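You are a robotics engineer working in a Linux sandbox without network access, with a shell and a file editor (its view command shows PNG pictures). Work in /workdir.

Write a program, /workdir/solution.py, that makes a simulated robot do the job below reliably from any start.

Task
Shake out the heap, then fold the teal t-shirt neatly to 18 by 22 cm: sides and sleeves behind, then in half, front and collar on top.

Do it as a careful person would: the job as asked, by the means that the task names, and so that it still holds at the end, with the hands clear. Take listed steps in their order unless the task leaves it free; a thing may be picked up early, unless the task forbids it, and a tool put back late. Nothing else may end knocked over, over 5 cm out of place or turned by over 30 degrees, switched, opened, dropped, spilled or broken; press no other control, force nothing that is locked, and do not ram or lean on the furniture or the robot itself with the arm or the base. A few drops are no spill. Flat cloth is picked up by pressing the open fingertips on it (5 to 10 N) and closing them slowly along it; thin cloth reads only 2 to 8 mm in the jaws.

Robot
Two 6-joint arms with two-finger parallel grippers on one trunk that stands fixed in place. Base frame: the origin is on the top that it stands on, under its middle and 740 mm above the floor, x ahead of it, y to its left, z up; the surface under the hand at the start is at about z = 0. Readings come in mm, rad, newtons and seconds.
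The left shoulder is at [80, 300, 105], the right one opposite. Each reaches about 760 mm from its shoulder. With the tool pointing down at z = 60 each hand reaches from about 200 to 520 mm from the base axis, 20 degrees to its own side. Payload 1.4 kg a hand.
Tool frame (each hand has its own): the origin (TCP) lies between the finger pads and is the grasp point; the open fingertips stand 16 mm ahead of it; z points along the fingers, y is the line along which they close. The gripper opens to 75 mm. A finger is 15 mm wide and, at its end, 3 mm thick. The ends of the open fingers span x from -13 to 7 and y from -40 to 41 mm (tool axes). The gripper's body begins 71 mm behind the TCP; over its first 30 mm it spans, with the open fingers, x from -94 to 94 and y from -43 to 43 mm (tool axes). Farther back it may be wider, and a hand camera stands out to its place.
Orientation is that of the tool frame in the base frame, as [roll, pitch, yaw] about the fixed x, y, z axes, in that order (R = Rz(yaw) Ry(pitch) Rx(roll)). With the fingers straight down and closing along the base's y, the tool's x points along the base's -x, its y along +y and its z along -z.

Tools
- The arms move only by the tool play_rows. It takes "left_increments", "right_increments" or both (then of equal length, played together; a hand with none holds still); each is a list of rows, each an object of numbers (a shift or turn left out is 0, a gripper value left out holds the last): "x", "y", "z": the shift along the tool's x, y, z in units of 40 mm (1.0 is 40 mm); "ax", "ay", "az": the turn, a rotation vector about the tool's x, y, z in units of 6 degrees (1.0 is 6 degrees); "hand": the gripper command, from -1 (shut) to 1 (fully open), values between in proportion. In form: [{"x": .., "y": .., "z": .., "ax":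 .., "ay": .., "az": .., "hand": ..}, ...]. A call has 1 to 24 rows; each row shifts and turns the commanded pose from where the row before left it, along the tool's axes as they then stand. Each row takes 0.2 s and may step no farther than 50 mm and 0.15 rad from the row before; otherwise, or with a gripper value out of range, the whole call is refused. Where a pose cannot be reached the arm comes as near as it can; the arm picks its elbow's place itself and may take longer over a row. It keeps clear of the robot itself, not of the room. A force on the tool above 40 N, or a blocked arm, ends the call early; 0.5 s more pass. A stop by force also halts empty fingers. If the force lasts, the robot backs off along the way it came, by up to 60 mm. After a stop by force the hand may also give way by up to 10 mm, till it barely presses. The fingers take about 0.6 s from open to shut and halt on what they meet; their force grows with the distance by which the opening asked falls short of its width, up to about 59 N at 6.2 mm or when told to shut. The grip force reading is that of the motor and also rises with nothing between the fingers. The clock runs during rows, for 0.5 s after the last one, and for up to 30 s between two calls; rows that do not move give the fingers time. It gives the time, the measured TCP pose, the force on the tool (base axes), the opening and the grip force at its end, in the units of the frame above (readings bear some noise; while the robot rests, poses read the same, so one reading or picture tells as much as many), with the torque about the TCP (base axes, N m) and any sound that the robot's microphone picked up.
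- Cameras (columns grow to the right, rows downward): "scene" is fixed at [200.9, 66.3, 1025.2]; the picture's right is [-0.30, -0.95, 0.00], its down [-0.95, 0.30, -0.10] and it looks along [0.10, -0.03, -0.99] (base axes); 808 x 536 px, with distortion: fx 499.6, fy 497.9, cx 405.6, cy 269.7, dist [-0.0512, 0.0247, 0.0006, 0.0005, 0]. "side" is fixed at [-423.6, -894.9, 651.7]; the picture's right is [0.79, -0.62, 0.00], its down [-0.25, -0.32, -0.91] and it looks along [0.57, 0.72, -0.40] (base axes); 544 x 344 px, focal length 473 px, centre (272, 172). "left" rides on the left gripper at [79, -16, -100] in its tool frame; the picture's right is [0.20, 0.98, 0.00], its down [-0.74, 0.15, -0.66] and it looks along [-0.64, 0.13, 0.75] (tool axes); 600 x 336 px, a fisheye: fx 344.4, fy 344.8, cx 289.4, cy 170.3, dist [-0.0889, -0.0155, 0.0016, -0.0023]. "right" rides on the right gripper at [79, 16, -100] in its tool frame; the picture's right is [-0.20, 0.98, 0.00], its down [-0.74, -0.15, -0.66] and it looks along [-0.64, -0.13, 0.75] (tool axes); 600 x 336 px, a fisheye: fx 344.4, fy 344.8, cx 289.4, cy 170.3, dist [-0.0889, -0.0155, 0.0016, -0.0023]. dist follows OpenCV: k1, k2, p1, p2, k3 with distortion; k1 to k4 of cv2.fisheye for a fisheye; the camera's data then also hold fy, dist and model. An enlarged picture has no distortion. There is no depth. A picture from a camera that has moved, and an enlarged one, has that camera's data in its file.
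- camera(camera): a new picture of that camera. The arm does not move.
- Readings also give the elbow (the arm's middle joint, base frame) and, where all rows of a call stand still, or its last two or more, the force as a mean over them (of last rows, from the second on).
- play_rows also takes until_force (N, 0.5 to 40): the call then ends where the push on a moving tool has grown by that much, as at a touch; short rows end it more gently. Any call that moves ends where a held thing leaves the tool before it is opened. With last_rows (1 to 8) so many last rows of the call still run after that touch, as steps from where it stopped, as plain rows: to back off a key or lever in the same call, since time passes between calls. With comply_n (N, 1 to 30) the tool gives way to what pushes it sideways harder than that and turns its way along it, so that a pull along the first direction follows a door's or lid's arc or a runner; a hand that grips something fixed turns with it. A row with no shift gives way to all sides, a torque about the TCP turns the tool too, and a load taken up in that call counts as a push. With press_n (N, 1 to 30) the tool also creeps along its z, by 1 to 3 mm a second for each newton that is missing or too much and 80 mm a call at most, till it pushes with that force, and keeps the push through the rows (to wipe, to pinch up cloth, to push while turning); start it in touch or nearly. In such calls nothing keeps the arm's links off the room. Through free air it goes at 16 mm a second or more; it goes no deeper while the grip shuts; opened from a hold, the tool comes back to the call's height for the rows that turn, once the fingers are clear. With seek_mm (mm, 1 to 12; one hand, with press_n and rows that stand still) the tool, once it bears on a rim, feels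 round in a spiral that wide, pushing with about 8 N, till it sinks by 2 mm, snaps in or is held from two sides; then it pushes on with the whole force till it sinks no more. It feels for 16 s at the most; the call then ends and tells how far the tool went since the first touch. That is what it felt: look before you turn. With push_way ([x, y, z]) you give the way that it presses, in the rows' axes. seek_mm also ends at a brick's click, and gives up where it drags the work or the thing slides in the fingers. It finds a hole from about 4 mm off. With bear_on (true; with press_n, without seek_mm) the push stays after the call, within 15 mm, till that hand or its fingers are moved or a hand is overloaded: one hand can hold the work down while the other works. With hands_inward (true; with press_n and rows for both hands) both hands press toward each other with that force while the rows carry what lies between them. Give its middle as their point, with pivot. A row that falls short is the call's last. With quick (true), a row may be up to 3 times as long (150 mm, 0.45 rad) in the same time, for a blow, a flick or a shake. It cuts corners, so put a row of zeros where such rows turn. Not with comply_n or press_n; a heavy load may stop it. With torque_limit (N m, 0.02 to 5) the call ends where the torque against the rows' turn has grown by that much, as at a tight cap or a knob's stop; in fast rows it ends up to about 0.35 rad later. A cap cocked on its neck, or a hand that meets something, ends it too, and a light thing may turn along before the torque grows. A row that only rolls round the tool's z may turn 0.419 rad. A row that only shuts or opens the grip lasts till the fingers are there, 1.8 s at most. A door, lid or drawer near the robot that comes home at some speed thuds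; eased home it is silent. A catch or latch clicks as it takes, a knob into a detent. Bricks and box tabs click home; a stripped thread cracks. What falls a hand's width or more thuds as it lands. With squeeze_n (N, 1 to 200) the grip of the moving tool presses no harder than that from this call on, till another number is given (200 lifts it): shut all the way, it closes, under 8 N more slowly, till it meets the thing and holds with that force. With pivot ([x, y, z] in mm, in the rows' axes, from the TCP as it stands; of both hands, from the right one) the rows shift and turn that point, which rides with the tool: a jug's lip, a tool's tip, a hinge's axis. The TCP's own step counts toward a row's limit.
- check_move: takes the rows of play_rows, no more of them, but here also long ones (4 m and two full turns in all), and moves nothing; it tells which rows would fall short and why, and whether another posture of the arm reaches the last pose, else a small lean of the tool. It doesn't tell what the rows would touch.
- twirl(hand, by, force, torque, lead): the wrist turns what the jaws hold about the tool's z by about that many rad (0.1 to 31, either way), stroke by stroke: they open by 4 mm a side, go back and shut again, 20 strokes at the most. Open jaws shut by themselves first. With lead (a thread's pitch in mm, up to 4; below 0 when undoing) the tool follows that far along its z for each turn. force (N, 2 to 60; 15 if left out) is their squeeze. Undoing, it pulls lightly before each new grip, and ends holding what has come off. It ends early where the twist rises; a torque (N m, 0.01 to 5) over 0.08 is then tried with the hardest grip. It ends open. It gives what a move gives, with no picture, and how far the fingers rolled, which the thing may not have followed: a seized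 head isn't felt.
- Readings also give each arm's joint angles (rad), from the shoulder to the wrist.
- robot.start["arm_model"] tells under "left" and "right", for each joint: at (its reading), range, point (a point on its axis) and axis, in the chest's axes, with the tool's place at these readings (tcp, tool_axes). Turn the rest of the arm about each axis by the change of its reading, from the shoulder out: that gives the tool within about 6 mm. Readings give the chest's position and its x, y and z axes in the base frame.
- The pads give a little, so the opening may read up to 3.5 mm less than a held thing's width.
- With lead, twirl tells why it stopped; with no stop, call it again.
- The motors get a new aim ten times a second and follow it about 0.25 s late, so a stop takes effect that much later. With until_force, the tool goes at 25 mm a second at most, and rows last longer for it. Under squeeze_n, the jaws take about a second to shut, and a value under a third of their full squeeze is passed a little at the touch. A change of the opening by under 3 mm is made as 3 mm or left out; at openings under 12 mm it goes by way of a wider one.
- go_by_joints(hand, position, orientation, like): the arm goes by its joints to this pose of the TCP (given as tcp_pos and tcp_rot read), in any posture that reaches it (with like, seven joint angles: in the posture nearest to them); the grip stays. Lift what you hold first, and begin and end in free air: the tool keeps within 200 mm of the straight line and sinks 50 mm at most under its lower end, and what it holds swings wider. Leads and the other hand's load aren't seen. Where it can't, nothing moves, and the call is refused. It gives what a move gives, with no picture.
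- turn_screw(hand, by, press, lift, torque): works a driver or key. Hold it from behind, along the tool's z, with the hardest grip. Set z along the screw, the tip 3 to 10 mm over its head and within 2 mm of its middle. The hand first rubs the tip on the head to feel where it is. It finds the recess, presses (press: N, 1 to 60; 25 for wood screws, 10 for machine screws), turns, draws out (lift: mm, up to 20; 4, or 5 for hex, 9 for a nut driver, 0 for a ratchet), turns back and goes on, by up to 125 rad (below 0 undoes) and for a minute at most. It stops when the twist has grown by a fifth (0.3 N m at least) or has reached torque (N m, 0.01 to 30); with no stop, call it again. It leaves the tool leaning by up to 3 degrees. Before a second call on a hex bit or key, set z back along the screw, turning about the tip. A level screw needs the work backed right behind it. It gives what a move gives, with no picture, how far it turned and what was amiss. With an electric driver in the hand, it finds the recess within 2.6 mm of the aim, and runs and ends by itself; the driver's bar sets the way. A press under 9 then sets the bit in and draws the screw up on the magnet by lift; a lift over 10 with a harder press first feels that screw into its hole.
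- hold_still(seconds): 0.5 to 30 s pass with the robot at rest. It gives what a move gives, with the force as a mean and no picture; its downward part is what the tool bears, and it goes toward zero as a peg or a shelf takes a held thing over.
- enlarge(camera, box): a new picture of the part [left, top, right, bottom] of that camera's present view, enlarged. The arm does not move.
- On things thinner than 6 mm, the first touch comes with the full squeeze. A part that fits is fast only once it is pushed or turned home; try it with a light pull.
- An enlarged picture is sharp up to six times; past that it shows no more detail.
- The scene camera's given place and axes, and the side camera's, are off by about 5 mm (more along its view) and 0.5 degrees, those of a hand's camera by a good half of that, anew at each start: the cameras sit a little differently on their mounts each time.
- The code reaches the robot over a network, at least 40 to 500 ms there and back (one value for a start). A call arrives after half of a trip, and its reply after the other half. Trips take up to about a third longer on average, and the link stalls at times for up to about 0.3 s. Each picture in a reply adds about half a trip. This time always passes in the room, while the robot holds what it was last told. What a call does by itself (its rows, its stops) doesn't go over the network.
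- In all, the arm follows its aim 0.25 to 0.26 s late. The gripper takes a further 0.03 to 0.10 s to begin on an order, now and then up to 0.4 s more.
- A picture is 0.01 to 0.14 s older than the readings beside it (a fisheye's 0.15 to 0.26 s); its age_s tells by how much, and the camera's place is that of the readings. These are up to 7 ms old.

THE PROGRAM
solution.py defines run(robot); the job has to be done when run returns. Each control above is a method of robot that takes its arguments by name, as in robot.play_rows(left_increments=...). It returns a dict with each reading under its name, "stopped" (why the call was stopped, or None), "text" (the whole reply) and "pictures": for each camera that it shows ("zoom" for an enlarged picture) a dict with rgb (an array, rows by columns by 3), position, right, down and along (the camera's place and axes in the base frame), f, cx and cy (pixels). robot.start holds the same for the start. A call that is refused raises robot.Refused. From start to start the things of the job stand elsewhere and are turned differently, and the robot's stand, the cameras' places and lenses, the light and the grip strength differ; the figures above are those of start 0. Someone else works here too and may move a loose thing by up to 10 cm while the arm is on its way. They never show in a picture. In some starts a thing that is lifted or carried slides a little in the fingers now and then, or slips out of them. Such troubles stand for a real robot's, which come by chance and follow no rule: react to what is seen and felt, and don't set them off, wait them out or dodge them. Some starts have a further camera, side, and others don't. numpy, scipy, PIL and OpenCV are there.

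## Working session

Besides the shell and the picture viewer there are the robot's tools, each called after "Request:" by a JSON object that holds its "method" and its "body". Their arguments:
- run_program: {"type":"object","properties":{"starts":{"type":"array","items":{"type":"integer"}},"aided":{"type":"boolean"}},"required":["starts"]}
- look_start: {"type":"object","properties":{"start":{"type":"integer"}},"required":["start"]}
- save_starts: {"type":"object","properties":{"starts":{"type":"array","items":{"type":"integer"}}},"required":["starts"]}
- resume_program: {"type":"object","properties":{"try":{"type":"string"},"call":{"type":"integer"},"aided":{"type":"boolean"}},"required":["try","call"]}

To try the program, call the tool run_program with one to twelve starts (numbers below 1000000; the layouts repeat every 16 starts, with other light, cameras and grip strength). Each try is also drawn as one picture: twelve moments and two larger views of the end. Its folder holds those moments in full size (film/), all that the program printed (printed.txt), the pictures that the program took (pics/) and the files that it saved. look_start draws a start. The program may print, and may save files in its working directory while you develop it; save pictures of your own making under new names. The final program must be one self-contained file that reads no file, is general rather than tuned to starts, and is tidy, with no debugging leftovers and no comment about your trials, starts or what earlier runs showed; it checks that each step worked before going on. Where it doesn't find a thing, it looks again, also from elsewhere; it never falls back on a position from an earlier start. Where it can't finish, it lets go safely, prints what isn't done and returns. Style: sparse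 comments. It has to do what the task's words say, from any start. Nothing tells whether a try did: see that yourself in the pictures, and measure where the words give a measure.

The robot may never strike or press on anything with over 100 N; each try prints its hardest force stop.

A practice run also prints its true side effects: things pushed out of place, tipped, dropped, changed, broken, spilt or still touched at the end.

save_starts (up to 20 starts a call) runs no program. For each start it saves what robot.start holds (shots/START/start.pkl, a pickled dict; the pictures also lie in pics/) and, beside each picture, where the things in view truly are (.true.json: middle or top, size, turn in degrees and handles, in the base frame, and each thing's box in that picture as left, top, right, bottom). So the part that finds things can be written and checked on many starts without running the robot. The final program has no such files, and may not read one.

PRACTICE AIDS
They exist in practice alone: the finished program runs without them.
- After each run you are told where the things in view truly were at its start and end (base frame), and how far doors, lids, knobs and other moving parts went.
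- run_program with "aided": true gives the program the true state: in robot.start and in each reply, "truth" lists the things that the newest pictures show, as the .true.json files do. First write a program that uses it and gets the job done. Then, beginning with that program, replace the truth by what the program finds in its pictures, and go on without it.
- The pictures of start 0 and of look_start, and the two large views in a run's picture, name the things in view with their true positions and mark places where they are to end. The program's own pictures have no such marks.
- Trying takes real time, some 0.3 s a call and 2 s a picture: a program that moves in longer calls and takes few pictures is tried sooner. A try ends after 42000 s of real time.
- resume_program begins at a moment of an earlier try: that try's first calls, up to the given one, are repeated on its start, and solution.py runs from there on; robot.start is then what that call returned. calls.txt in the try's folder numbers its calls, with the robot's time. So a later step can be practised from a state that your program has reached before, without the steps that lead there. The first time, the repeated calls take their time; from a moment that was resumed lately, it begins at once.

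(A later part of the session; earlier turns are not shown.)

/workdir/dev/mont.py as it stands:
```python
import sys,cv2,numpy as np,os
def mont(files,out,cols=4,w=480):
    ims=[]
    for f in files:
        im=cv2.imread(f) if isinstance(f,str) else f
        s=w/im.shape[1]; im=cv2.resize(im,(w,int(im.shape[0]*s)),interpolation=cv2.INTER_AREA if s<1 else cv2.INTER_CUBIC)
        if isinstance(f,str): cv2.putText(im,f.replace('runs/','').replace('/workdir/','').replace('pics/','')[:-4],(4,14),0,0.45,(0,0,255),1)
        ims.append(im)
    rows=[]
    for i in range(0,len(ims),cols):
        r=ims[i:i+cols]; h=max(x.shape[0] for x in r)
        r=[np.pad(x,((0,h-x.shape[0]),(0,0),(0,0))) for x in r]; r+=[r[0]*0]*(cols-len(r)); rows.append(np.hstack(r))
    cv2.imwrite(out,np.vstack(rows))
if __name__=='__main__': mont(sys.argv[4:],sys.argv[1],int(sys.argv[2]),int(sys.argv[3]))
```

View /tmp/a.png

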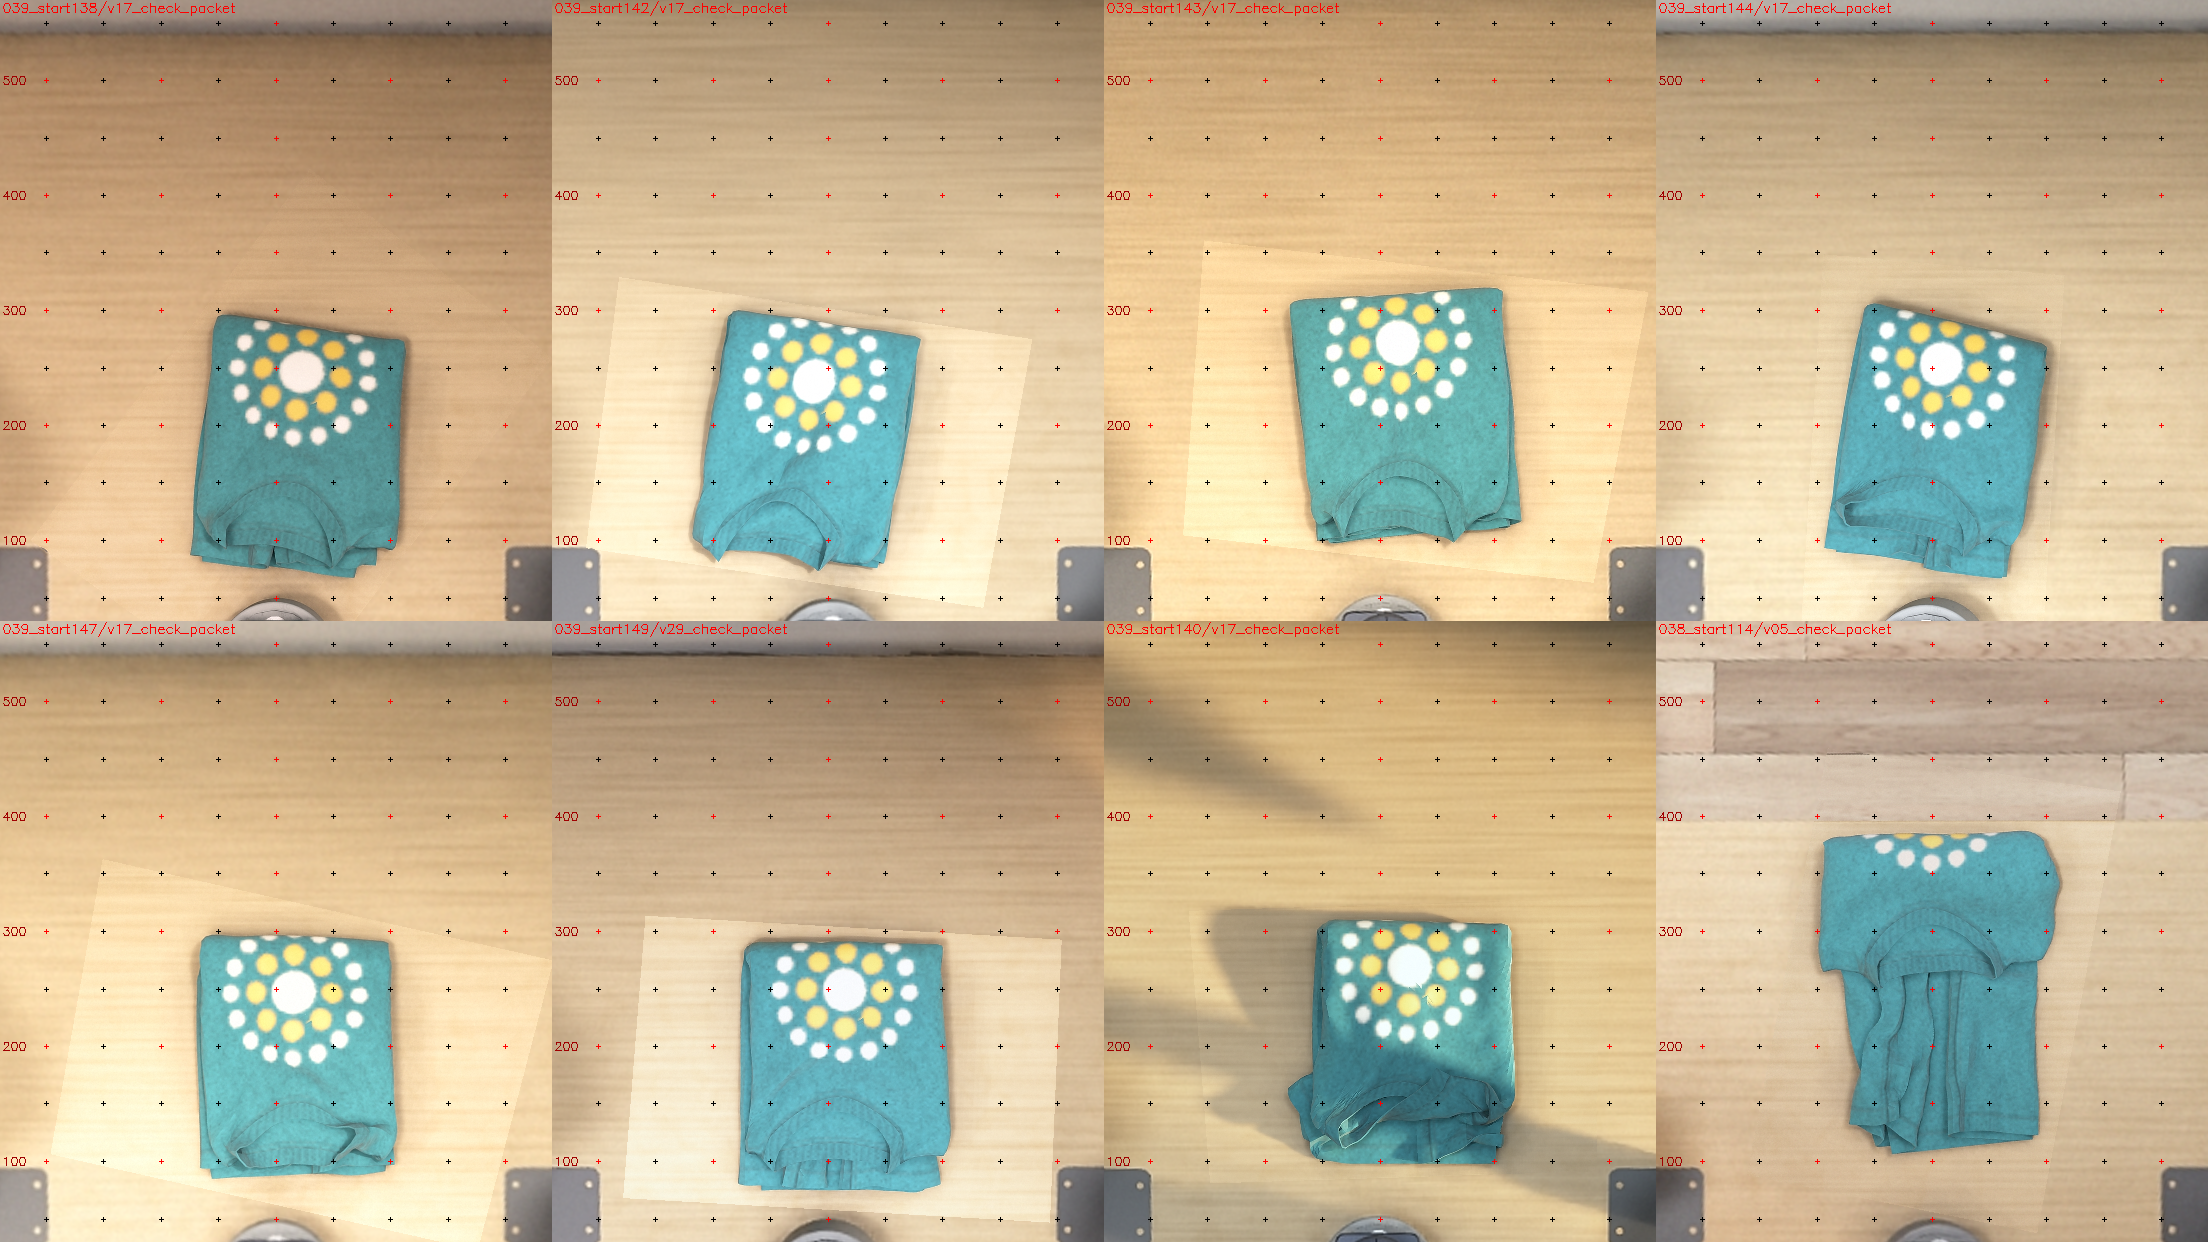

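```bash
cd /workdir && python3 dev/top.py /tmp/a.png 4 runs/039_start194/v10*.pkl runs/039_start194/v11*.pkl runs/039_start194/v12*.pkl runs/039_start210/v12*.pkl runs/039_start149/v10*.pkl runs/039_start149/v11*.pkl runs/039_start149/v12*.pkl runs/039_start210/v14*.pkl 2>/dev/null; for s in 194 210 149; do cut -c1-220 runs/039_start$s/log.txt | sed -n '/v10_/,/v12_/p'; done
```

```text
#54    v10_fold_side area 109546 print 0 open 0.79 top 28.0 [[88, -165, 5], [63, 151, 6], [408, 147, -31], [426, -201, 3], [416, 21, -90]]
frame [75.9  -5.65] [1.   0.05] 428.0
   side left [156. 155. 155. 155. 155. 155. 155. 155. 155. 155. 159. 168. 177. 185.]
   side right [156. 155. 154. 155. 155. 155. 155. 156. 157. 158. 204. 218. 230. 217.]
   sidefold 17 False [('left', 299, 158, 30), ('right', 45, 140, 42)]
    pinch left [366.16 178.69] closing 52 fingers [ 0.16 -0.1  -0.98]
    pinch right [113.27 144.36] closing 94 fingers [-0.29 -0.1  -0.95]
#57 [102.7|3304] grasp l [362 183  59] e[-4  4 -1] F[-1  0 -1] o35.5 f0 t1 | r [122 160  62] e[ 8 15  2] F[-2 -7 -3] o36.0 f0 t6
#59 [104.0|3323] grasp l [368 180   5] e[ 2  4 12] F[0 3 9] o35.6 f0 t2 | r [115 157   8] e[ 8 12 15] F[-2 -9  3] o35.9 f0 t-0
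   ! ['the right forearm leant on something, up to 6 N']
#60 [105.4|3367] grasp l [366 177   4] e[ 1  1 11] F[0 3 6] o1.5 f59 t1 | r [115 158   7] e[ 8 13 19] F[-1 -5  1] o0.0 f45 t-0
   ! ['the right forearm leant on something, up to 5 N']
#61 [107.0|3415] grasp l [368 176   9] e[ 2 -1  6] F[0 0 1] o1.5 f59 t1 | r [104 140   7] e[-3  0 14] F[2 4 6] o35.9 f0 t1
#62 [108.2|3456] grasp r [104 143   6] e[-4  3 14] F[1 2 5] o2.6 f59 t1
#63 [110.6|3522] fold_side l [369  43  29] e[-3  3  4] F[-3  2  0] o1.5 f59 t5 | r [115  42  29] e[2 3 1] F[1 2 0] o2.5 f59 t43
#64    v11_fold_side area 41721 print 29 open 0.55 top 48.0 [[94, -164, 6], [85, 54, 23], [395, 118, 10], [433, -193, -19], [423, 37, -92]]
   held crease [60. 59. 58. 59. 58. 57. 57.] from [ 22.  46.  70.  99. 118. 142. 166.] opp (array([160., 180., 208., 229.]), array([144.,   5.,   6.,   6.])) line [76, 86] draw False {'left': array([30.77, 25.  ]), 'righ
#65 [114.1|3580] fold_side l [289 412 164] e[-1  2 -1] F[-2 -1 -3] o75.0 f0 t1 | r [ 294 -408  164] e[ 4  2 -1] F[-1  1  0] o75.0 f0 t0
#66    v12_fold_side area 74839 print 16 open 0.55 top 46.0 [[95, -164, 7], [84, 55, 21], [399, 115, 9], [433, -193, -19], [420, 35, -95]]
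#54    v10_fold_side area 107965 print 0 open 0.78 top 15.0 [[85, -169, 2], [66, 151, 4], [407, 152, -33], [414, -222, -27], [417, 25, -92]]
frame [79.3  -7.05] [1.   0.06] 428.0
   side left [157. 157. 156. 156. 156. 156. 156. 156. 155. 155. 160. 168. 175. 185.]
   side right [158. 156. 156. 155. 156. 156. 156. 156. 156. 157. 206. 217. 231. -62.]
   sidefold 17 False [('left', 297, 156, 31), ('right', 45, 141, 41)]
    pinch left [366.18 178.58] closing 52 fingers [ 0.16 -0.1  -0.98]
    pinch right [115.27 143.94] closing 95 fingers [-0.28 -0.07 -0.96]
#57 [104.3|3327] grasp l [361 182  59] e[-5  4 -1] F[-3  1 -1] o35.6 f0 t1 | r [120 153  59] e[ 5  9 -1] F[-2 -7 -2] o35.8 f0 t5
#59 [105.7|3345] grasp l [369 179   5] e[ 4  2 12] F[0 0 9] o35.6 f0 t2 | r [114 150   8] e[ 2  5 15] F[3 3 6] o35.8 f0 t-0
#60 [107.2|3392] grasp l [368 175   5] e[ 2 -2 12] F[0 0 6] o1.5 f59 t1 | r [113 148   6] e[ 1  3 14] F[2 2 4] o2.8 f59 t-1
#61 [109.7|3473] fold_side l [371  46  28] e[-3  3  3] F[-3  3 -1] o1.5 f59 t5 | r [122  44  28] e[3 7 0] F[2 2 1] o2.7 f59 t43
#62    v11_fold_side area 47591 print 0 open 0.58 top 58.0 [[89, -179, 3], [75, 55, 17], [392, 116, 17], [414, -219, -30], [424, 35, -83]]
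   held crease [60. 60. 60. 60. 61. 63. 64.] from [ 22.  46.  70.  97. 119. 143. 169.] opp (array([178., 202., 226.]), array([-2., -1.,  0.])) line [76, 86] draw False {'left': array([31.99, 25.  ]), 'right': array([41.4
#63 [113.3|3541] fold_side l [292 408 168] e[ 2 -2  3] F[-2 -2 -2] o75.0 f0 t0 | r [ 290 -408  166] e[0 2 1] F[-3  1 -2] o75.0 f0 t0
#64    v12_fold_side area 79000 print 0 open 0.58 top 59.0 [[89, -179, 3], [74, 52, 18], [394, 116, 16], [414, -219, -31], [420, 33, -85]]
#49    v10_fold_side area 133019 print 0 open 0.89 top 28.0 [[78, -165, 2], [65, 134, 3], [419, 161, 4], [379, -164, 1], [488, 11, 2]]
frame [ 71.   -10.74] [1.   0.05] 425.39454193963337
   side left [147. 149. 149. 150. 152. 153. 154. 156. 157. 158. 175. 179. 183. 189. 186. 146.]
   side right [154. 146. 149. 152. 153. 155. 156. 158. 159. 186. 211. 206. 198. 191. 170. 123.]
   sidefold 17 False [('left', 300, 165, 43), ('right', 45, 134, 46)]
    pinch left [361.69 181.66] closing 52 fingers [ 0.16 -0.1  -0.98]
    pinch right [108.51 132.96] closing 94 fingers [-0.29 -0.1  -0.95]
#52 [102.1|3470] grasp l [358 186  59] e[-4  4 -1] F[-2  2  0] o35.9 f0 t1 | r [111 129  61] e[ 2 -4  1] F[-2 -5 -2] o35.9 f0 t-0
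#54 [103.7|3497] grasp l [365 178   6] e[ 4 -1 13] F[-1  0  9] o35.9 f0 t2 | r [105 133   6] e[ 0 -1 13] F[ 1 -4  4] o35.9 f0 t-3
#55 [104.9|3545] grasp l [364 177   5] e[ 4 -3 12] F[0 0 6] o2.7 f54 t1 | r [105 134   5] e[-1  1 18] F[2 1 7] o2.7 f54 t-3
#56 [107.3|3618] fold_side l [363  51  27] e[-5  3  2] F[-3  2  0] o2.7 f54 t6 | r [112  39  25] e[ 2  1 -3] F[0 2 2] o2.7 f54 t42
#57    v11_fold_side area 60867 print 0 open 0.68 top 47.0 [[74, -162, 2], [78, 45, 36], [417, 52, 15], [375, -162, 1], [484, 15, 2]]
   held crease [69. 70. 71. 72. 73. 74. 77. 79.] from [ 25.  51.  74.  97. 119. 145. 170. 192.] opp (array([141., 165., 189., 213., 238.]), array([  5.,   6.,   6.,   6., -19.])) line [86, 86] draw False {'left': array([
#58 [110.9|3692] fold_side l [292 410 164] e[ 2  0 -1] F[0 0 0] o74.9 f0 t0 | r [ 287 -409  165] e[-3  1  0] F[-3  2 -2] o74.9 f0 t1
#59    v12_fold_side area 98795 print 0 open 0.68 top 47.0 [[74, -162, 2], [70, -10, 23], [412, 51, 13], [375, -162, 1], [484, 15, 2]]
```

View /tmp/a.png

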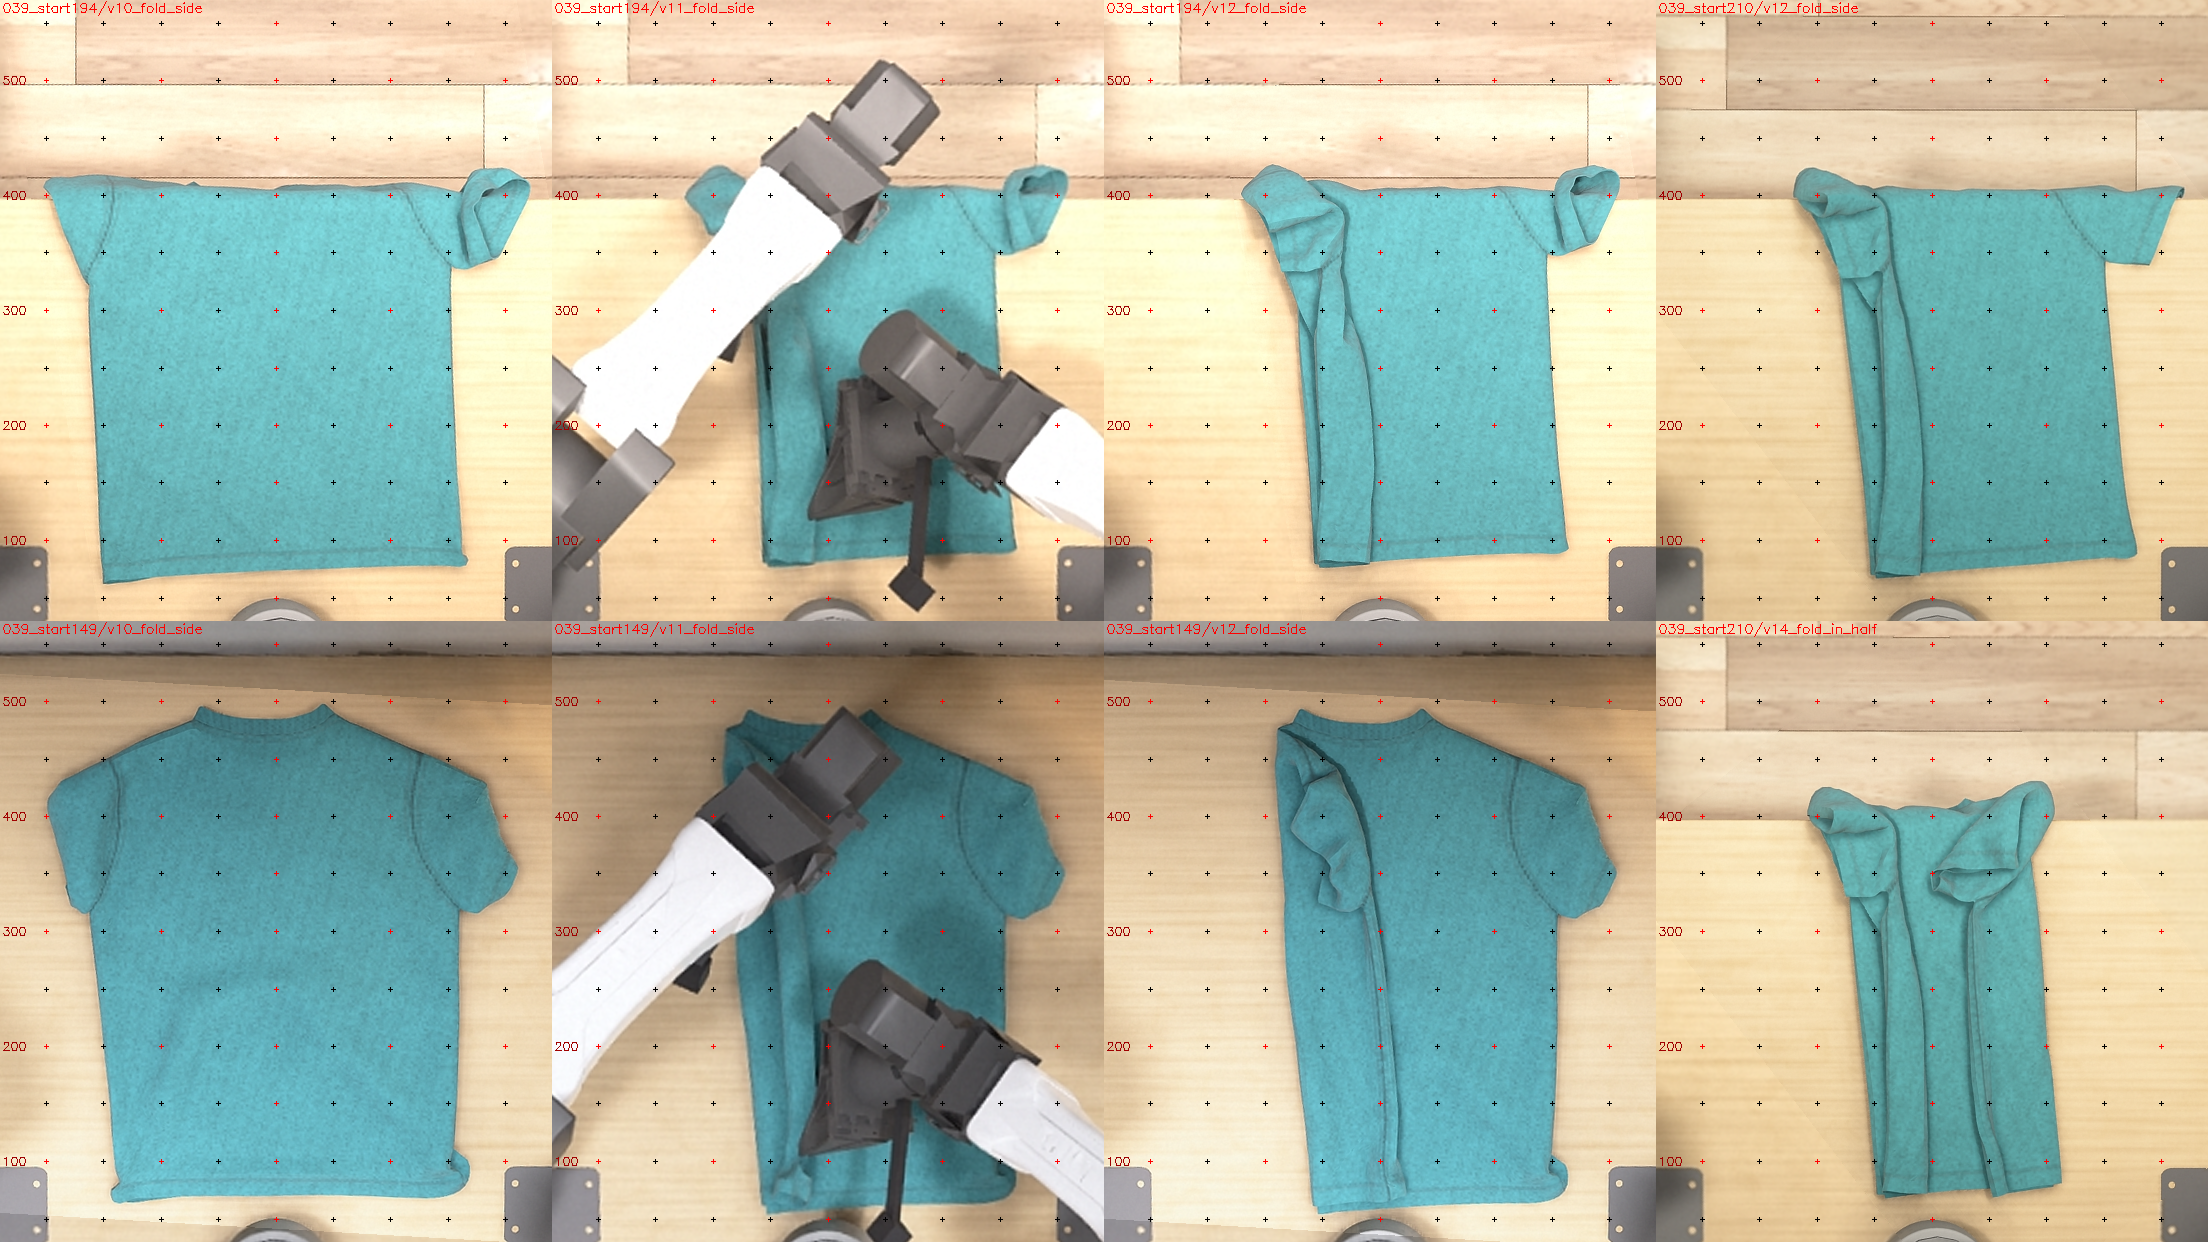

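```bash
cd /workdir && ls -la dev/part1_v* dev/part2_v* | awk '{print $6,$7,$8,$9}'; for f in dev/part1_v*; do echo "== $f"; grep -nE "high = |taken_up|def swing|low\b.*\b2[0-9]\)" $f | cut -c1-200; done; ls -d runs/0[12]* | tr '\n' ' '
```

```text
Dec 30 20:28 dev/part1_v1.py
Dec 30 23:35 dev/part1_v2.py
Dec 31 01:23 dev/part1_v3.py
Dec 31 02:45 dev/part1_v4.py
Dec 31 04:16 dev/part1_v5.py
Dec 31 07:17 dev/part1_v6.py
Dec 31 09:28 dev/part1_v7.py
Dec 31 14:39 dev/part1_v8.py
Dec 31 19:29 dev/part1_v9.py
Dec 30 20:28 dev/part2_v1.py
Dec 30 23:35 dev/part2_v2.py
Dec 31 01:23 dev/part2_v3.py
Dec 31 02:45 dev/part2_v4.py
Dec 31 04:16 dev/part2_v5.py
Dec 31 07:17 dev/part2_v6.py
Dec 31 09:28 dev/part2_v7.py
Dec 31 14:39 dev/part2_v8.py
Dec 31 19:29 dev/part2_v9.py
== dev/part1_v1.py
== dev/part1_v2.py
50:def swing(start, line, low, rows):
== dev/part1_v3.py
53:def swing(start, line, low, rows):
== dev/part1_v4.py
54:def swing(start, line, low, rows):
== dev/part1_v5.py
54:def swing(start, end, low, rows):
56:    high = max(0.45 * (start - end), V["high"])
552:        for hand, taken_up, low in ((side, V["extra"][0], 25), (self.helper, V["extra"][1], 28)):
554:            self.arcs[hand] = swing(start, min(2 * line[hand] - start + taken_up, start - 84), low, 9)
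== dev/part1_v6.py
54:def swing(start, end, low, rows):
56:    high = max(0.45 * (start - end), 64)
556:        for hand, taken_up, low in ((side, 40, 25), (self.helper, 13, 28)):
558:            self.arcs[hand] = swing(start, min(2 * line[hand] - start + taken_up, start - 90), low, 9)
== dev/part1_v7.py
55:def swing(start, end, low, rows):
57:    high = max(0.45 * (start - end), 64)
562:        for hand, taken_up, low in ((side, 40, 25), (self.helper, 13, 28)):
564:            self.arcs[hand] = swing(start, min(2 * line[hand] - start + taken_up, start - 90), low, 9)
== dev/part1_v8.py
55:def swing(start, end, low, rows):
57:    high = max(0.45 * (start - end), 64)
575:        for hand, taken_up, low in ((side, 40, 25), (self.helper, 13, 28)):
577:            self.arcs[hand] = swing(start, min(2 * self.line[hand] - start + taken_up, start - 90), low, 9)
== dev/part1_v9.py
55:def swing(start, end, low, rows):
57:    high = max(0.45 * (start - end), 64)
579:        for hand, widest, taken_up, low in ((side, 90, 40, 25), (self.helper, 96, 13, 28)):
584:            self.arcs[hand] = swing(start, min(2 * self.line[hand] - start + taken_up, start - 90), low, 9)
runs/010_start1 runs/011_start4 runs/012_start4 runs/013_start4 runs/014_start4 runs/015_start4 runs/016_start4 runs/017_start4 runs/018_start4 runs/019_start4 runs/020_start4 runs/021_start0 runs/021_start1 runs/021_start12 runs/021_start14 runs/021_start2 runs/021_start5 runs/021_start6 runs/021_start9 runs/022_start9 runs/023_start9 runs/024_start9 runs/025_start9 runs/026_start10 runs/026_start11 runs/026_start13 runs/026_start2 runs/026_start3 runs/026_start4 runs/026_start7 runs/026_start8 runs/027_start10 runs/027_start13 runs/027_start15 runs/027_start18 runs/027_start19 runs/027_start2 runs/027_start3 runs/027_start5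 runs/029_start21 runs/029_start22 runs/029_start24 runs/029_start26 runs/029_start28 runs/029_start34 runs/029_start35 runs/029_start50 
```

```bash
cd /workdir && for d in runs/030_* runs/032_*; do [ -f $d/log.txt ] || continue; echo "== $d"; grep -E "sidefold|^   side (left|right)|v[0-9]+_fold" $d/log.txt | awk '/sidefold/{print; n=0; next} /v[0-9]+_fold/{next} {if(n<2 && length($0)<130) print; n++}' | cut -c1-150 | grep -vE "\[1[45][0-9]\." | head -12; done
```

```text
== runs/030_start114
   side right [ 154.  153.  153.  153.  154.  154.  155.  156.  157.  158.  174.  186.  192. -108.]
   sidefold 17 False [('left', 299, 157, 51), ('right', 45, 134, 47)]
   side left [84. 84. 76. 76. 78. 78. 79. 80. 82. 84. 84. 83. 83. 90. 80. 49.]
   sidefold 10 False [('right', 272, 166, 48), ('left', 38, 138, 50)]
   side left [84. 81. 73. 75. 79. 80. 82. 83. 86. 89. 90. 89. 88. 99. 78. 51.]
   side right [ 75.  76.  77.  78.  80.  82.  84.  85.  86.  86.  85.  83.  98.  95.  82. -44.]
== runs/030_start16
   sidefold 17 False [('left', 304, 188, 18), ('right', 45, 137, 45)]
   side left [83. 84. 87. 88. 89. 89. 89. 88. 88. 87. 86. 85. 85. 85. 84. 83. 83.]
   sidefold 17 False [('right', 311, 200, 8), ('left', 45, 137, 41)]
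   side left [75. 77. 80. 81. 81. 82. 83. 83. 82. 82. 81. 81. 82. 82. 82. 81. 83.]
   side right [80. 80. 78. 78. 80. 81. 83. 83. 84. 84. 81. 81. 80. 82. 82. 82. 81.]
== runs/030_start17
   sidefold 17 False [('left', 294, 188, 18), ('right', 45, 134, 46)]
   side left [89. 89. 90. 90. 91. 91. 91. 89. 87. 85. 84. 83. 83. 82. 80. 80.]
   sidefold 17 False [('right', 300, 169, 44), ('left', 45, 133, 37)]
   side left [78. 79. 80. 81. 82. 83. 83. 82. 79. 79. 79. 79. 79. 79. 79. 79.]
   side right [79. 80. 80. 80. 80. 80. 80. 79. 80. 79. 78. 79. 79. 79. 81. 80.]
== runs/030_start20
   sidefold 17 False [('left', 299, 181, 26), ('right', 45, 135, 47)]
   side left [77. 76. 77. 78. 77. 78. 79. 79. 79. 78. 77. 77. 76. 76. 77. 73. 69.]
   sidefold 17 False [('right', 305, 158, 62), ('left', 45, 135, 47)]
   side left [85. 86. 87. 88. 88. 88. 89. 91. 91. 91. 89. 90. 90. 91. 91. 88.]
   side right [84. 83. 86. 87. 88. 88. 89. 89. 89. 88. 86. 97. 90. 91. 90. 78.]
== runs/030_start23
   sidefold 17 False [('left', 305, 201, 5), ('right', 45, 139, 43)]
   side left [79. 80. 82. 84. 84. 84. 84. 83. 83. 83. 83. 83. 83. 84. 82. 81. 79.]
   sidefold 17 False [('right', 311, 178, 35), ('left', 45, 141, 47)]
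   side left [78. 79. 82. 83. 84. 84. 84. 84. 82. 83. 82. 83. 83. 84. 83. 83. 80.]
   side right [79. 80. 81. 83. 84. 85. 85. 85. 84. 84. 83. 83. 83. 83. 81. 78. 76.]
== runs/030_start25
   sidefold 17 False [('left', 303, 172, 36), ('right', 45, 140, 42)]
   side left [94. 93. 92. 92. 88. 86. 83. 78. 76. 78. 77. 74. 74. 73. 73. 71. 68.]
   sidefold 17 False [('right', 306, 179, 41), ('left', 45, 137, 32)]
   side left [91. 90. 91. 91. 91. 89. 87. 83. 83. 85. 85. 83. 85. 84. 85. 85. 83.]
   side right [86. 87. 89. 91. 91. 92. 91. 90. 90. 87. 84. 83. 83. 84. 82. 78. 77.]
== runs/030_start27
   sidefold 17 False [('left', 290, 172, 36), ('right', 45, 133, 45)]
   sidefold 17 False [('left', 295, 171, 37), ('right', 45, 131, 43)]
   sidefold 17 False [('left', 303, 179, 28), ('right', 45, 137, 44)]
   side left [84. 85. 85. 85. 85. 84. 83. 82. 81. 81. 80. 79. 78. 79. 78. 75. 73.]
   sidefold 17 False [('right', 306, 173, 47), ('left', 45, 136, 45)]
   side left [74. 75. 76. 77. 78. 78. 78. 78. 79. 79. 78. 79. 79. 80. 80. 78.]
   side right [79. 78. 77. 75. 74. 75. 77. 78. 79. 79. 78. 79. 79. 81. 81. 76.]
== runs/030_start29
   sidefold 17 False [('left', 296, 176, 32), ('right', 45, 129, 41)]
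   side left [ 73.  73.  72.  73.  72.  69.  71.  77.  81.  85.  89.  93.  95.  97.  99. 101.]
   sidefold 17 False [('right', 303, 167, 29), ('left', 45, 128, 40)]
   side left [81. 82. 80. 85. 90. 91. 90. 90. 90. 89. 89. 90. 92. 93. 94. 96.]
   side right [79. 82. 80. 82. 86. 88. 90. 91. 91. 90. 88. 88. 90. 92. 94. 91.]
== runs/030_start30
   sidefold 17 False [('left', 296, 162, 47), ('right', 45, 138, 44)]
   side left [102. 103. 105. 107. 109. 111. 111. 110. 109. 107. 106. 104.  99.  96.  89.  79.]
== runs/030_start31
   sidefold 17 False [('left', 306, 184, 22), ('right', 45, 137, 45)]
   side left [81. 82. 83. 84. 85. 86. 87. 88. 90. 90. 89. 86. 87. 87. 88. 87. 85.]
   sidefold 17 False [('right', 315, 169, 35), ('left', 45, 133, 45)]
   side left [83. 84. 84. 85. 85. 85. 86. 87. 87. 86. 84. 82. 83. 82. 83. 82. 79.]
   side right [83. 85. 85. 85. 85. 85. 85. 84. 83. 83. 83. 83. 83. 84. 85. 81. 77.]
== runs/030_start66
   side left [121. 118. 112. 103.  93.  80.  64.]
   side right [215. 189. 164. 134. 101.  87.  86.]
== runs/030_start82
== runs/032_start128
   sidefold 17 False [('left', 299, 193, 14), ('right', 45, 141, 41)]
   side left [77. 78. 79. 79. 80. 80. 81. 81. 81. 81. 80. 80. 80. 79. 79. 80. 78.]
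   sidefold 17 False [('right', 305, 188, 30), ('left', 45, 140, 52)]
   side left [83. 84. 85. 87. 88. 89. 89. 89. 90. 90. 90. 91. 91. 92. 93. 94. 93.]
   side right [ 85.  85.  85.  86.  87.  87.  88.  88.  89.  89.  88.  88.  90.  98. 104. 104.  69.]
   sidefold 17 False [('left', 301, 168, 39), ('right', 45, 133, 45)]
== runs/032_start129
   sidefold 17 False [('left', 309, 167, 41), ('right', 45, 138, 44)]
   side left [83. 85. 86. 87. 86. 86. 86. 85. 84. 83. 83. 82. 83. 83. 83. 81. 78.]
   sidefold 17 False [('right', 310, 177, 37), ('left', 45, 136, 45)]
   side left [77. 79. 80. 82. 83. 84. 84. 85. 84. 84. 83. 85. 86. 87. 87. 85.]
   side right [87. 85. 83. 82. 79. 80. 82. 83. 85. 86. 85. 85. 87. 88. 88. 89.]
== runs/032_start130
== runs/032_start131
   sidefold 17 False [('left', 307, 176, 31), ('right', 45, 139, 43)]
   side left [83. 84. 86. 85. 85. 85. 84. 83. 81. 81. 82. 82. 83. 81. 80. 79. 78.]
   sidefold 17 False [('right', 310, 168, 49), ('left', 45, 141, 42)]
   side left [84. 86. 87. 88. 88. 87. 87. 87. 86. 87. 88. 89. 90. 90. 90. 90. 89.]
   side right [85. 86. 85. 86. 88. 90. 90. 90. 90. 89. 87. 90. 90. 91. 89. 85. 81.]
== runs/032_start132
   sidefold 17 False [('left', 305, 185, 22), ('right', 45, 138, 44)]
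   side left [81. 81. 81. 82. 82. 82. 81. 81. 81. 80. 79. 80. 80. 80. 78. 76. 72.]
   sidefold 17 False [('right', 309, 171, 50), ('left', 45, 139, 50)]
   side left [80. 80. 81. 82. 82. 81. 81. 81. 81. 81. 81. 82. 83. 83. 82. 81. 78.]
   side right [79. 79. 80. 81. 81. 81. 82. 81. 81. 81. 80. 80. 81. 83. 83. 79. 77.]
== runs/032_start133
   sidefold 17 False [('left', 302, 161, 47), ('right', 45, 133, 45)]
   side left [72. 71. 69. 68. 69. 69. 70. 70. 70. 70. 71. 71. 71. 72. 73. 73. 72.]
   sidefold 17 False [('right', 308, 178, 49), ('left', 45, 135, 47)]
   side left [79. 78. 76. 76. 77. 77. 78. 79. 80. 81. 81. 82. 83. 84. 85. 85. 84.]
   side right [76. 77. 77. 78. 78. 75. 76. 77. 79. 79. 79. 80. 84. 87. 87. 85. 82.]
== runs/032_start134
   sidefold 17 False [('left', 306, 181, 26), ('right', 45, 138, 44)]
   side left [79. 79. 79. 79. 78. 79. 78. 78. 78. 78. 77. 77. 76. 74. 73. 71. 69.]
   sidefold 17 False [('right', 310, 181, 46), ('left', 45, 136, 48)]
   side left [76. 78. 79. 82. 83. 85. 87. 88. 89. 89. 91. 91. 91. 90. 89. 89. 88.]
   side right [86. 83. 78. 80. 83. 83. 85. 86. 87. 89. 87. 89. 90. 93. 94. 94. 72.]
   sidefold 17 False [('left', 302, 173, 34), ('right', 45, 136, 45)]
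== runs/032_start135
   sidefold 17 False [('left', 306, 216, -11), ('right', 45, 137, 45)]
   side left [76. 77. 79. 79. 80. 81. 80. 79. 80. 80. 80. 80. 81. 81. 82. 83. 84.]
   sidefold 17 False [('right', 311, 175, 43), ('left', 45, 136, 49)]
   side left [78. 79. 81. 82. 83. 83. 82. 82. 82. 82. 83. 82. 84. 84. 86. 87. 88.]
   side right [80. 80. 80. 77. 78. 79. 81. 81. 82. 83. 82. 83. 84. 85. 84. 82. 81.]
== runs/032_start136
   sidefold 17 False [('left', 305, 163, 45), ('right', 45, 135, 47)]
   side left [87. 89. 91. 93. 94. 94. 94. 94. 93. 92. 90. 90. 91. 91. 92. 90. 87.]
   sidefold 17 False [('right', 309, 184, 11), ('left', 45, 133, 35)]
   side left [87. 93. 82. 82. 83. 84. 83. 84. 85. 83. 82. 83. 85. 86. 87. 85. 84.]
   side right [83. 80. 81. 84. 85. 85. 87. 87. 86. 86. 84. 83. 85. 84. 85. 85. 85.]
== runs/032_start137
   sidefold 17 False [('left', 301, 152, 57), ('right', 45, 139, 43)]
   side left [75. 74. 75. 74. 75. 74. 75. 74. 73. 72. 71. 71. 70. 72. 72. 74. 73.]
   sidefold 17 False [('right', 306, 191, 36), ('left', 45, 136, 48)]
   side left [83. 85. 86. 87. 88. 88. 89. 90. 88. 88. 87. 88. 88. 89. 91. 92. 92.]
   side right [82. 79. 85. 86. 88. 88. 89. 90. 90. 90. 88. 88. 89. 89. 86. 79. 72.]
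   sidefold 17 False [('left', 301, 164, 44), ('right', 45, 131, 43)]
   side left [75. 75. 78. 80. 80. 80. 80. 80. 80. 77. 76. 75. 76. 78. 83. 81. 70.]
   sidefold 17 False [('right', 304, 165, 57), ('left', 45, 126, 39)]
   side left [80. 81. 84. 86. 87. 87. 87. 87. 87. 84. 83. 82. 83. 86. 91. 89. 80.]
   side right [81. 95. 80. 80. 84. 86. 88. 89. 90. 89. 87. 87. 87. 87. 85. 81. 58.]
== runs/032_start146
== runs/032_start162
```

```bash
cd /workdir; for d in runs/026_* runs/027_* runs/029_* runs/030_* runs/032_* runs/033_* runs/039_*; do [ -f $d/log.txt ] && echo "$d $(grep -oE '^#[0-9]+ \[[0-9.]+\|[0-9]+\]' $d/log.txt | tr '[]|' '   ' | awk '{if($2>60 && !a){a=1; printf "at %d: %.0fx  ", $2, $3/$2} t=$2; r=$3} END{if(t>0) printf "end %d: %.0fx (%d min)", t, r/t, r/60}')"; done
```

```text
runs/026_start10 at 61: 32x  end 177: 26x (77 min)
runs/026_start11 at 60: 26x  end 138: 25x (56 min)
runs/026_start13 at 61: 25x  end 118: 25x (48 min)
runs/026_start2 at 60: 27x  end 175: 24x (70 min)
runs/026_start3 at 62: 29x  end 176: 26x (76 min)
runs/026_start4 at 60: 29x  end 124: 26x (54 min)
runs/026_start7 at 63: 25x  end 143: 23x (54 min)
runs/026_start8 at 60: 29x  end 123: 27x (54 min)
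runs/027_start10 at 60: 27x  end 198: 20x (67 min)
runs/027_start13 at 61: 22x  end 132: 20x (44 min)
runs/027_start15 at 60: 22x  end 149: 19x (48 min)
runs/027_start18 at 61: 22x  end 151: 20x (51 min)
runs/027_start19 at 61: 27x  end 150: 24x (60 min)
runs/027_start2 at 60: 24x  end 150: 20x (50 min)
runs/027_start3 at 62: 26x  end 151: 24x (60 min)
runs/027_start5 at 62: 24x  end 192: 20x (63 min)
runs/029_start21 at 61: 28x  end 202: 25x (83 min)
runs/029_start22 at 60: 25x  end 303: 21x (106 min)
runs/029_start24 at 62: 23x  end 284: 21x (100 min)
runs/029_start26 at 60: 29x  end 215: 25x (89 min)
runs/029_start28 at 60: 22x  end 262: 21x (92 min)
runs/029_start34 at 64: 25x  end 262: 22x (95 min)
runs/029_start35 at 62: 29x  end 212: 24x (85 min)
runs/029_start50 at 60: 26x  end 260: 21x (90 min)
runs/030_start114 at 61: 38x  end 159: 34x (89 min)
runs/030_start16 at 60: 42x  end 154: 38x (97 min)
runs/030_start17 at 64: 41x  end 131: 38x (84 min)
runs/030_start20 at 62: 39x  end 170: 34x (96 min)
runs/030_start23 at 62: 40x  end 138: 36x (82 min)
runs/030_start25 at 60: 58x  end 149: 41x (102 min)
runs/030_start27 at 64: 39x  end 291: 31x (148 min)
runs/030_start29 at 60: 41x  end 292: 32x (154 min)
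runs/030_start30 at 60: 38x  end 291: 31x (149 min)
runs/030_start31 at 61: 40x  end 141: 37x (87 min)
runs/030_start66 at 61: 40x  end 291: 33x (162 min)
runs/030_start82 at 60: 51x  end 290: 34x (162 min)
runs/032_start128 at 60: 35x  end 281: 28x (130 min)
runs/032_start129 at 61: 34x  end 150: 32x (79 min)
runs/032_start130 at 62: 37x  end 280: 29x (137 min)
runs/032_start131 at 65: 36x  end 152: 33x (84 min)
runs/032_start132 at 63: 37x  end 168: 34x (95 min)
runs/032_start133 at 60: 41x  end 232: 31x (120 min)
runs/032_start134 at 64: 36x  end 281: 28x (131 min)
runs/032_start135 at 60: 35x  end 151: 33x (83 min)
runs/032_start136 at 60: 37x  end 225: 31x (118 min)
runs/032_start137 at 61: 38x  end 280: 28x (131 min)
runs/032_start146 at 62: 33x  end 280: 29x (133 min)
runs/032_start162 at 64: 36x  end 280: 29x (137 min)
runs/033_start0 end 4: 2x (0 min)
runs/039_start138 at 64: 37x  end 163: 28x (77 min)
runs/039_start139 at 60: 34x  end 281: 21x (99 min)
runs/039_start140 at 62: 33x  end 186: 25x (78 min)
runs/039_start141 at 62: 33x  end 281: 24x (111 min)
runs/039_start142 at 62: 34x  end 142: 29x (69 min)
runs/039_start143 at 60: 35x  end 151: 29x (71 min)
runs/039_start144 at 63: 38x  end 170: 28x (78 min)
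runs/039_start147 at 61: 36x  end 155: 28x (73 min)
runs/039_start149 at 62: 39x  end 254: 23x (96 min)
runs/039_start178 end 54: 36x (32 min)
runs/039_start194 at 61: 35x  end 281: 23x (107 min)
runs/039_start210 at 61: 36x  end 162: 24x (66 min)
```

```bash
cd /workdir && python3 dev/mont.py /tmp/a.png 5 440 runs/039_start178/v0[2-6]*.jpg runs/039_start194/v0[4-8]*.jpg runs/039_start210/v0[4-8]*.jpg runs/039_start194/v1[4-7]*.jpg runs/039_start194/v19*.jpg runs/039_start194/v2[0-1]*.jpg runs/039_start194/v2[3-5]*.jpg
```

```text
(no output)
```

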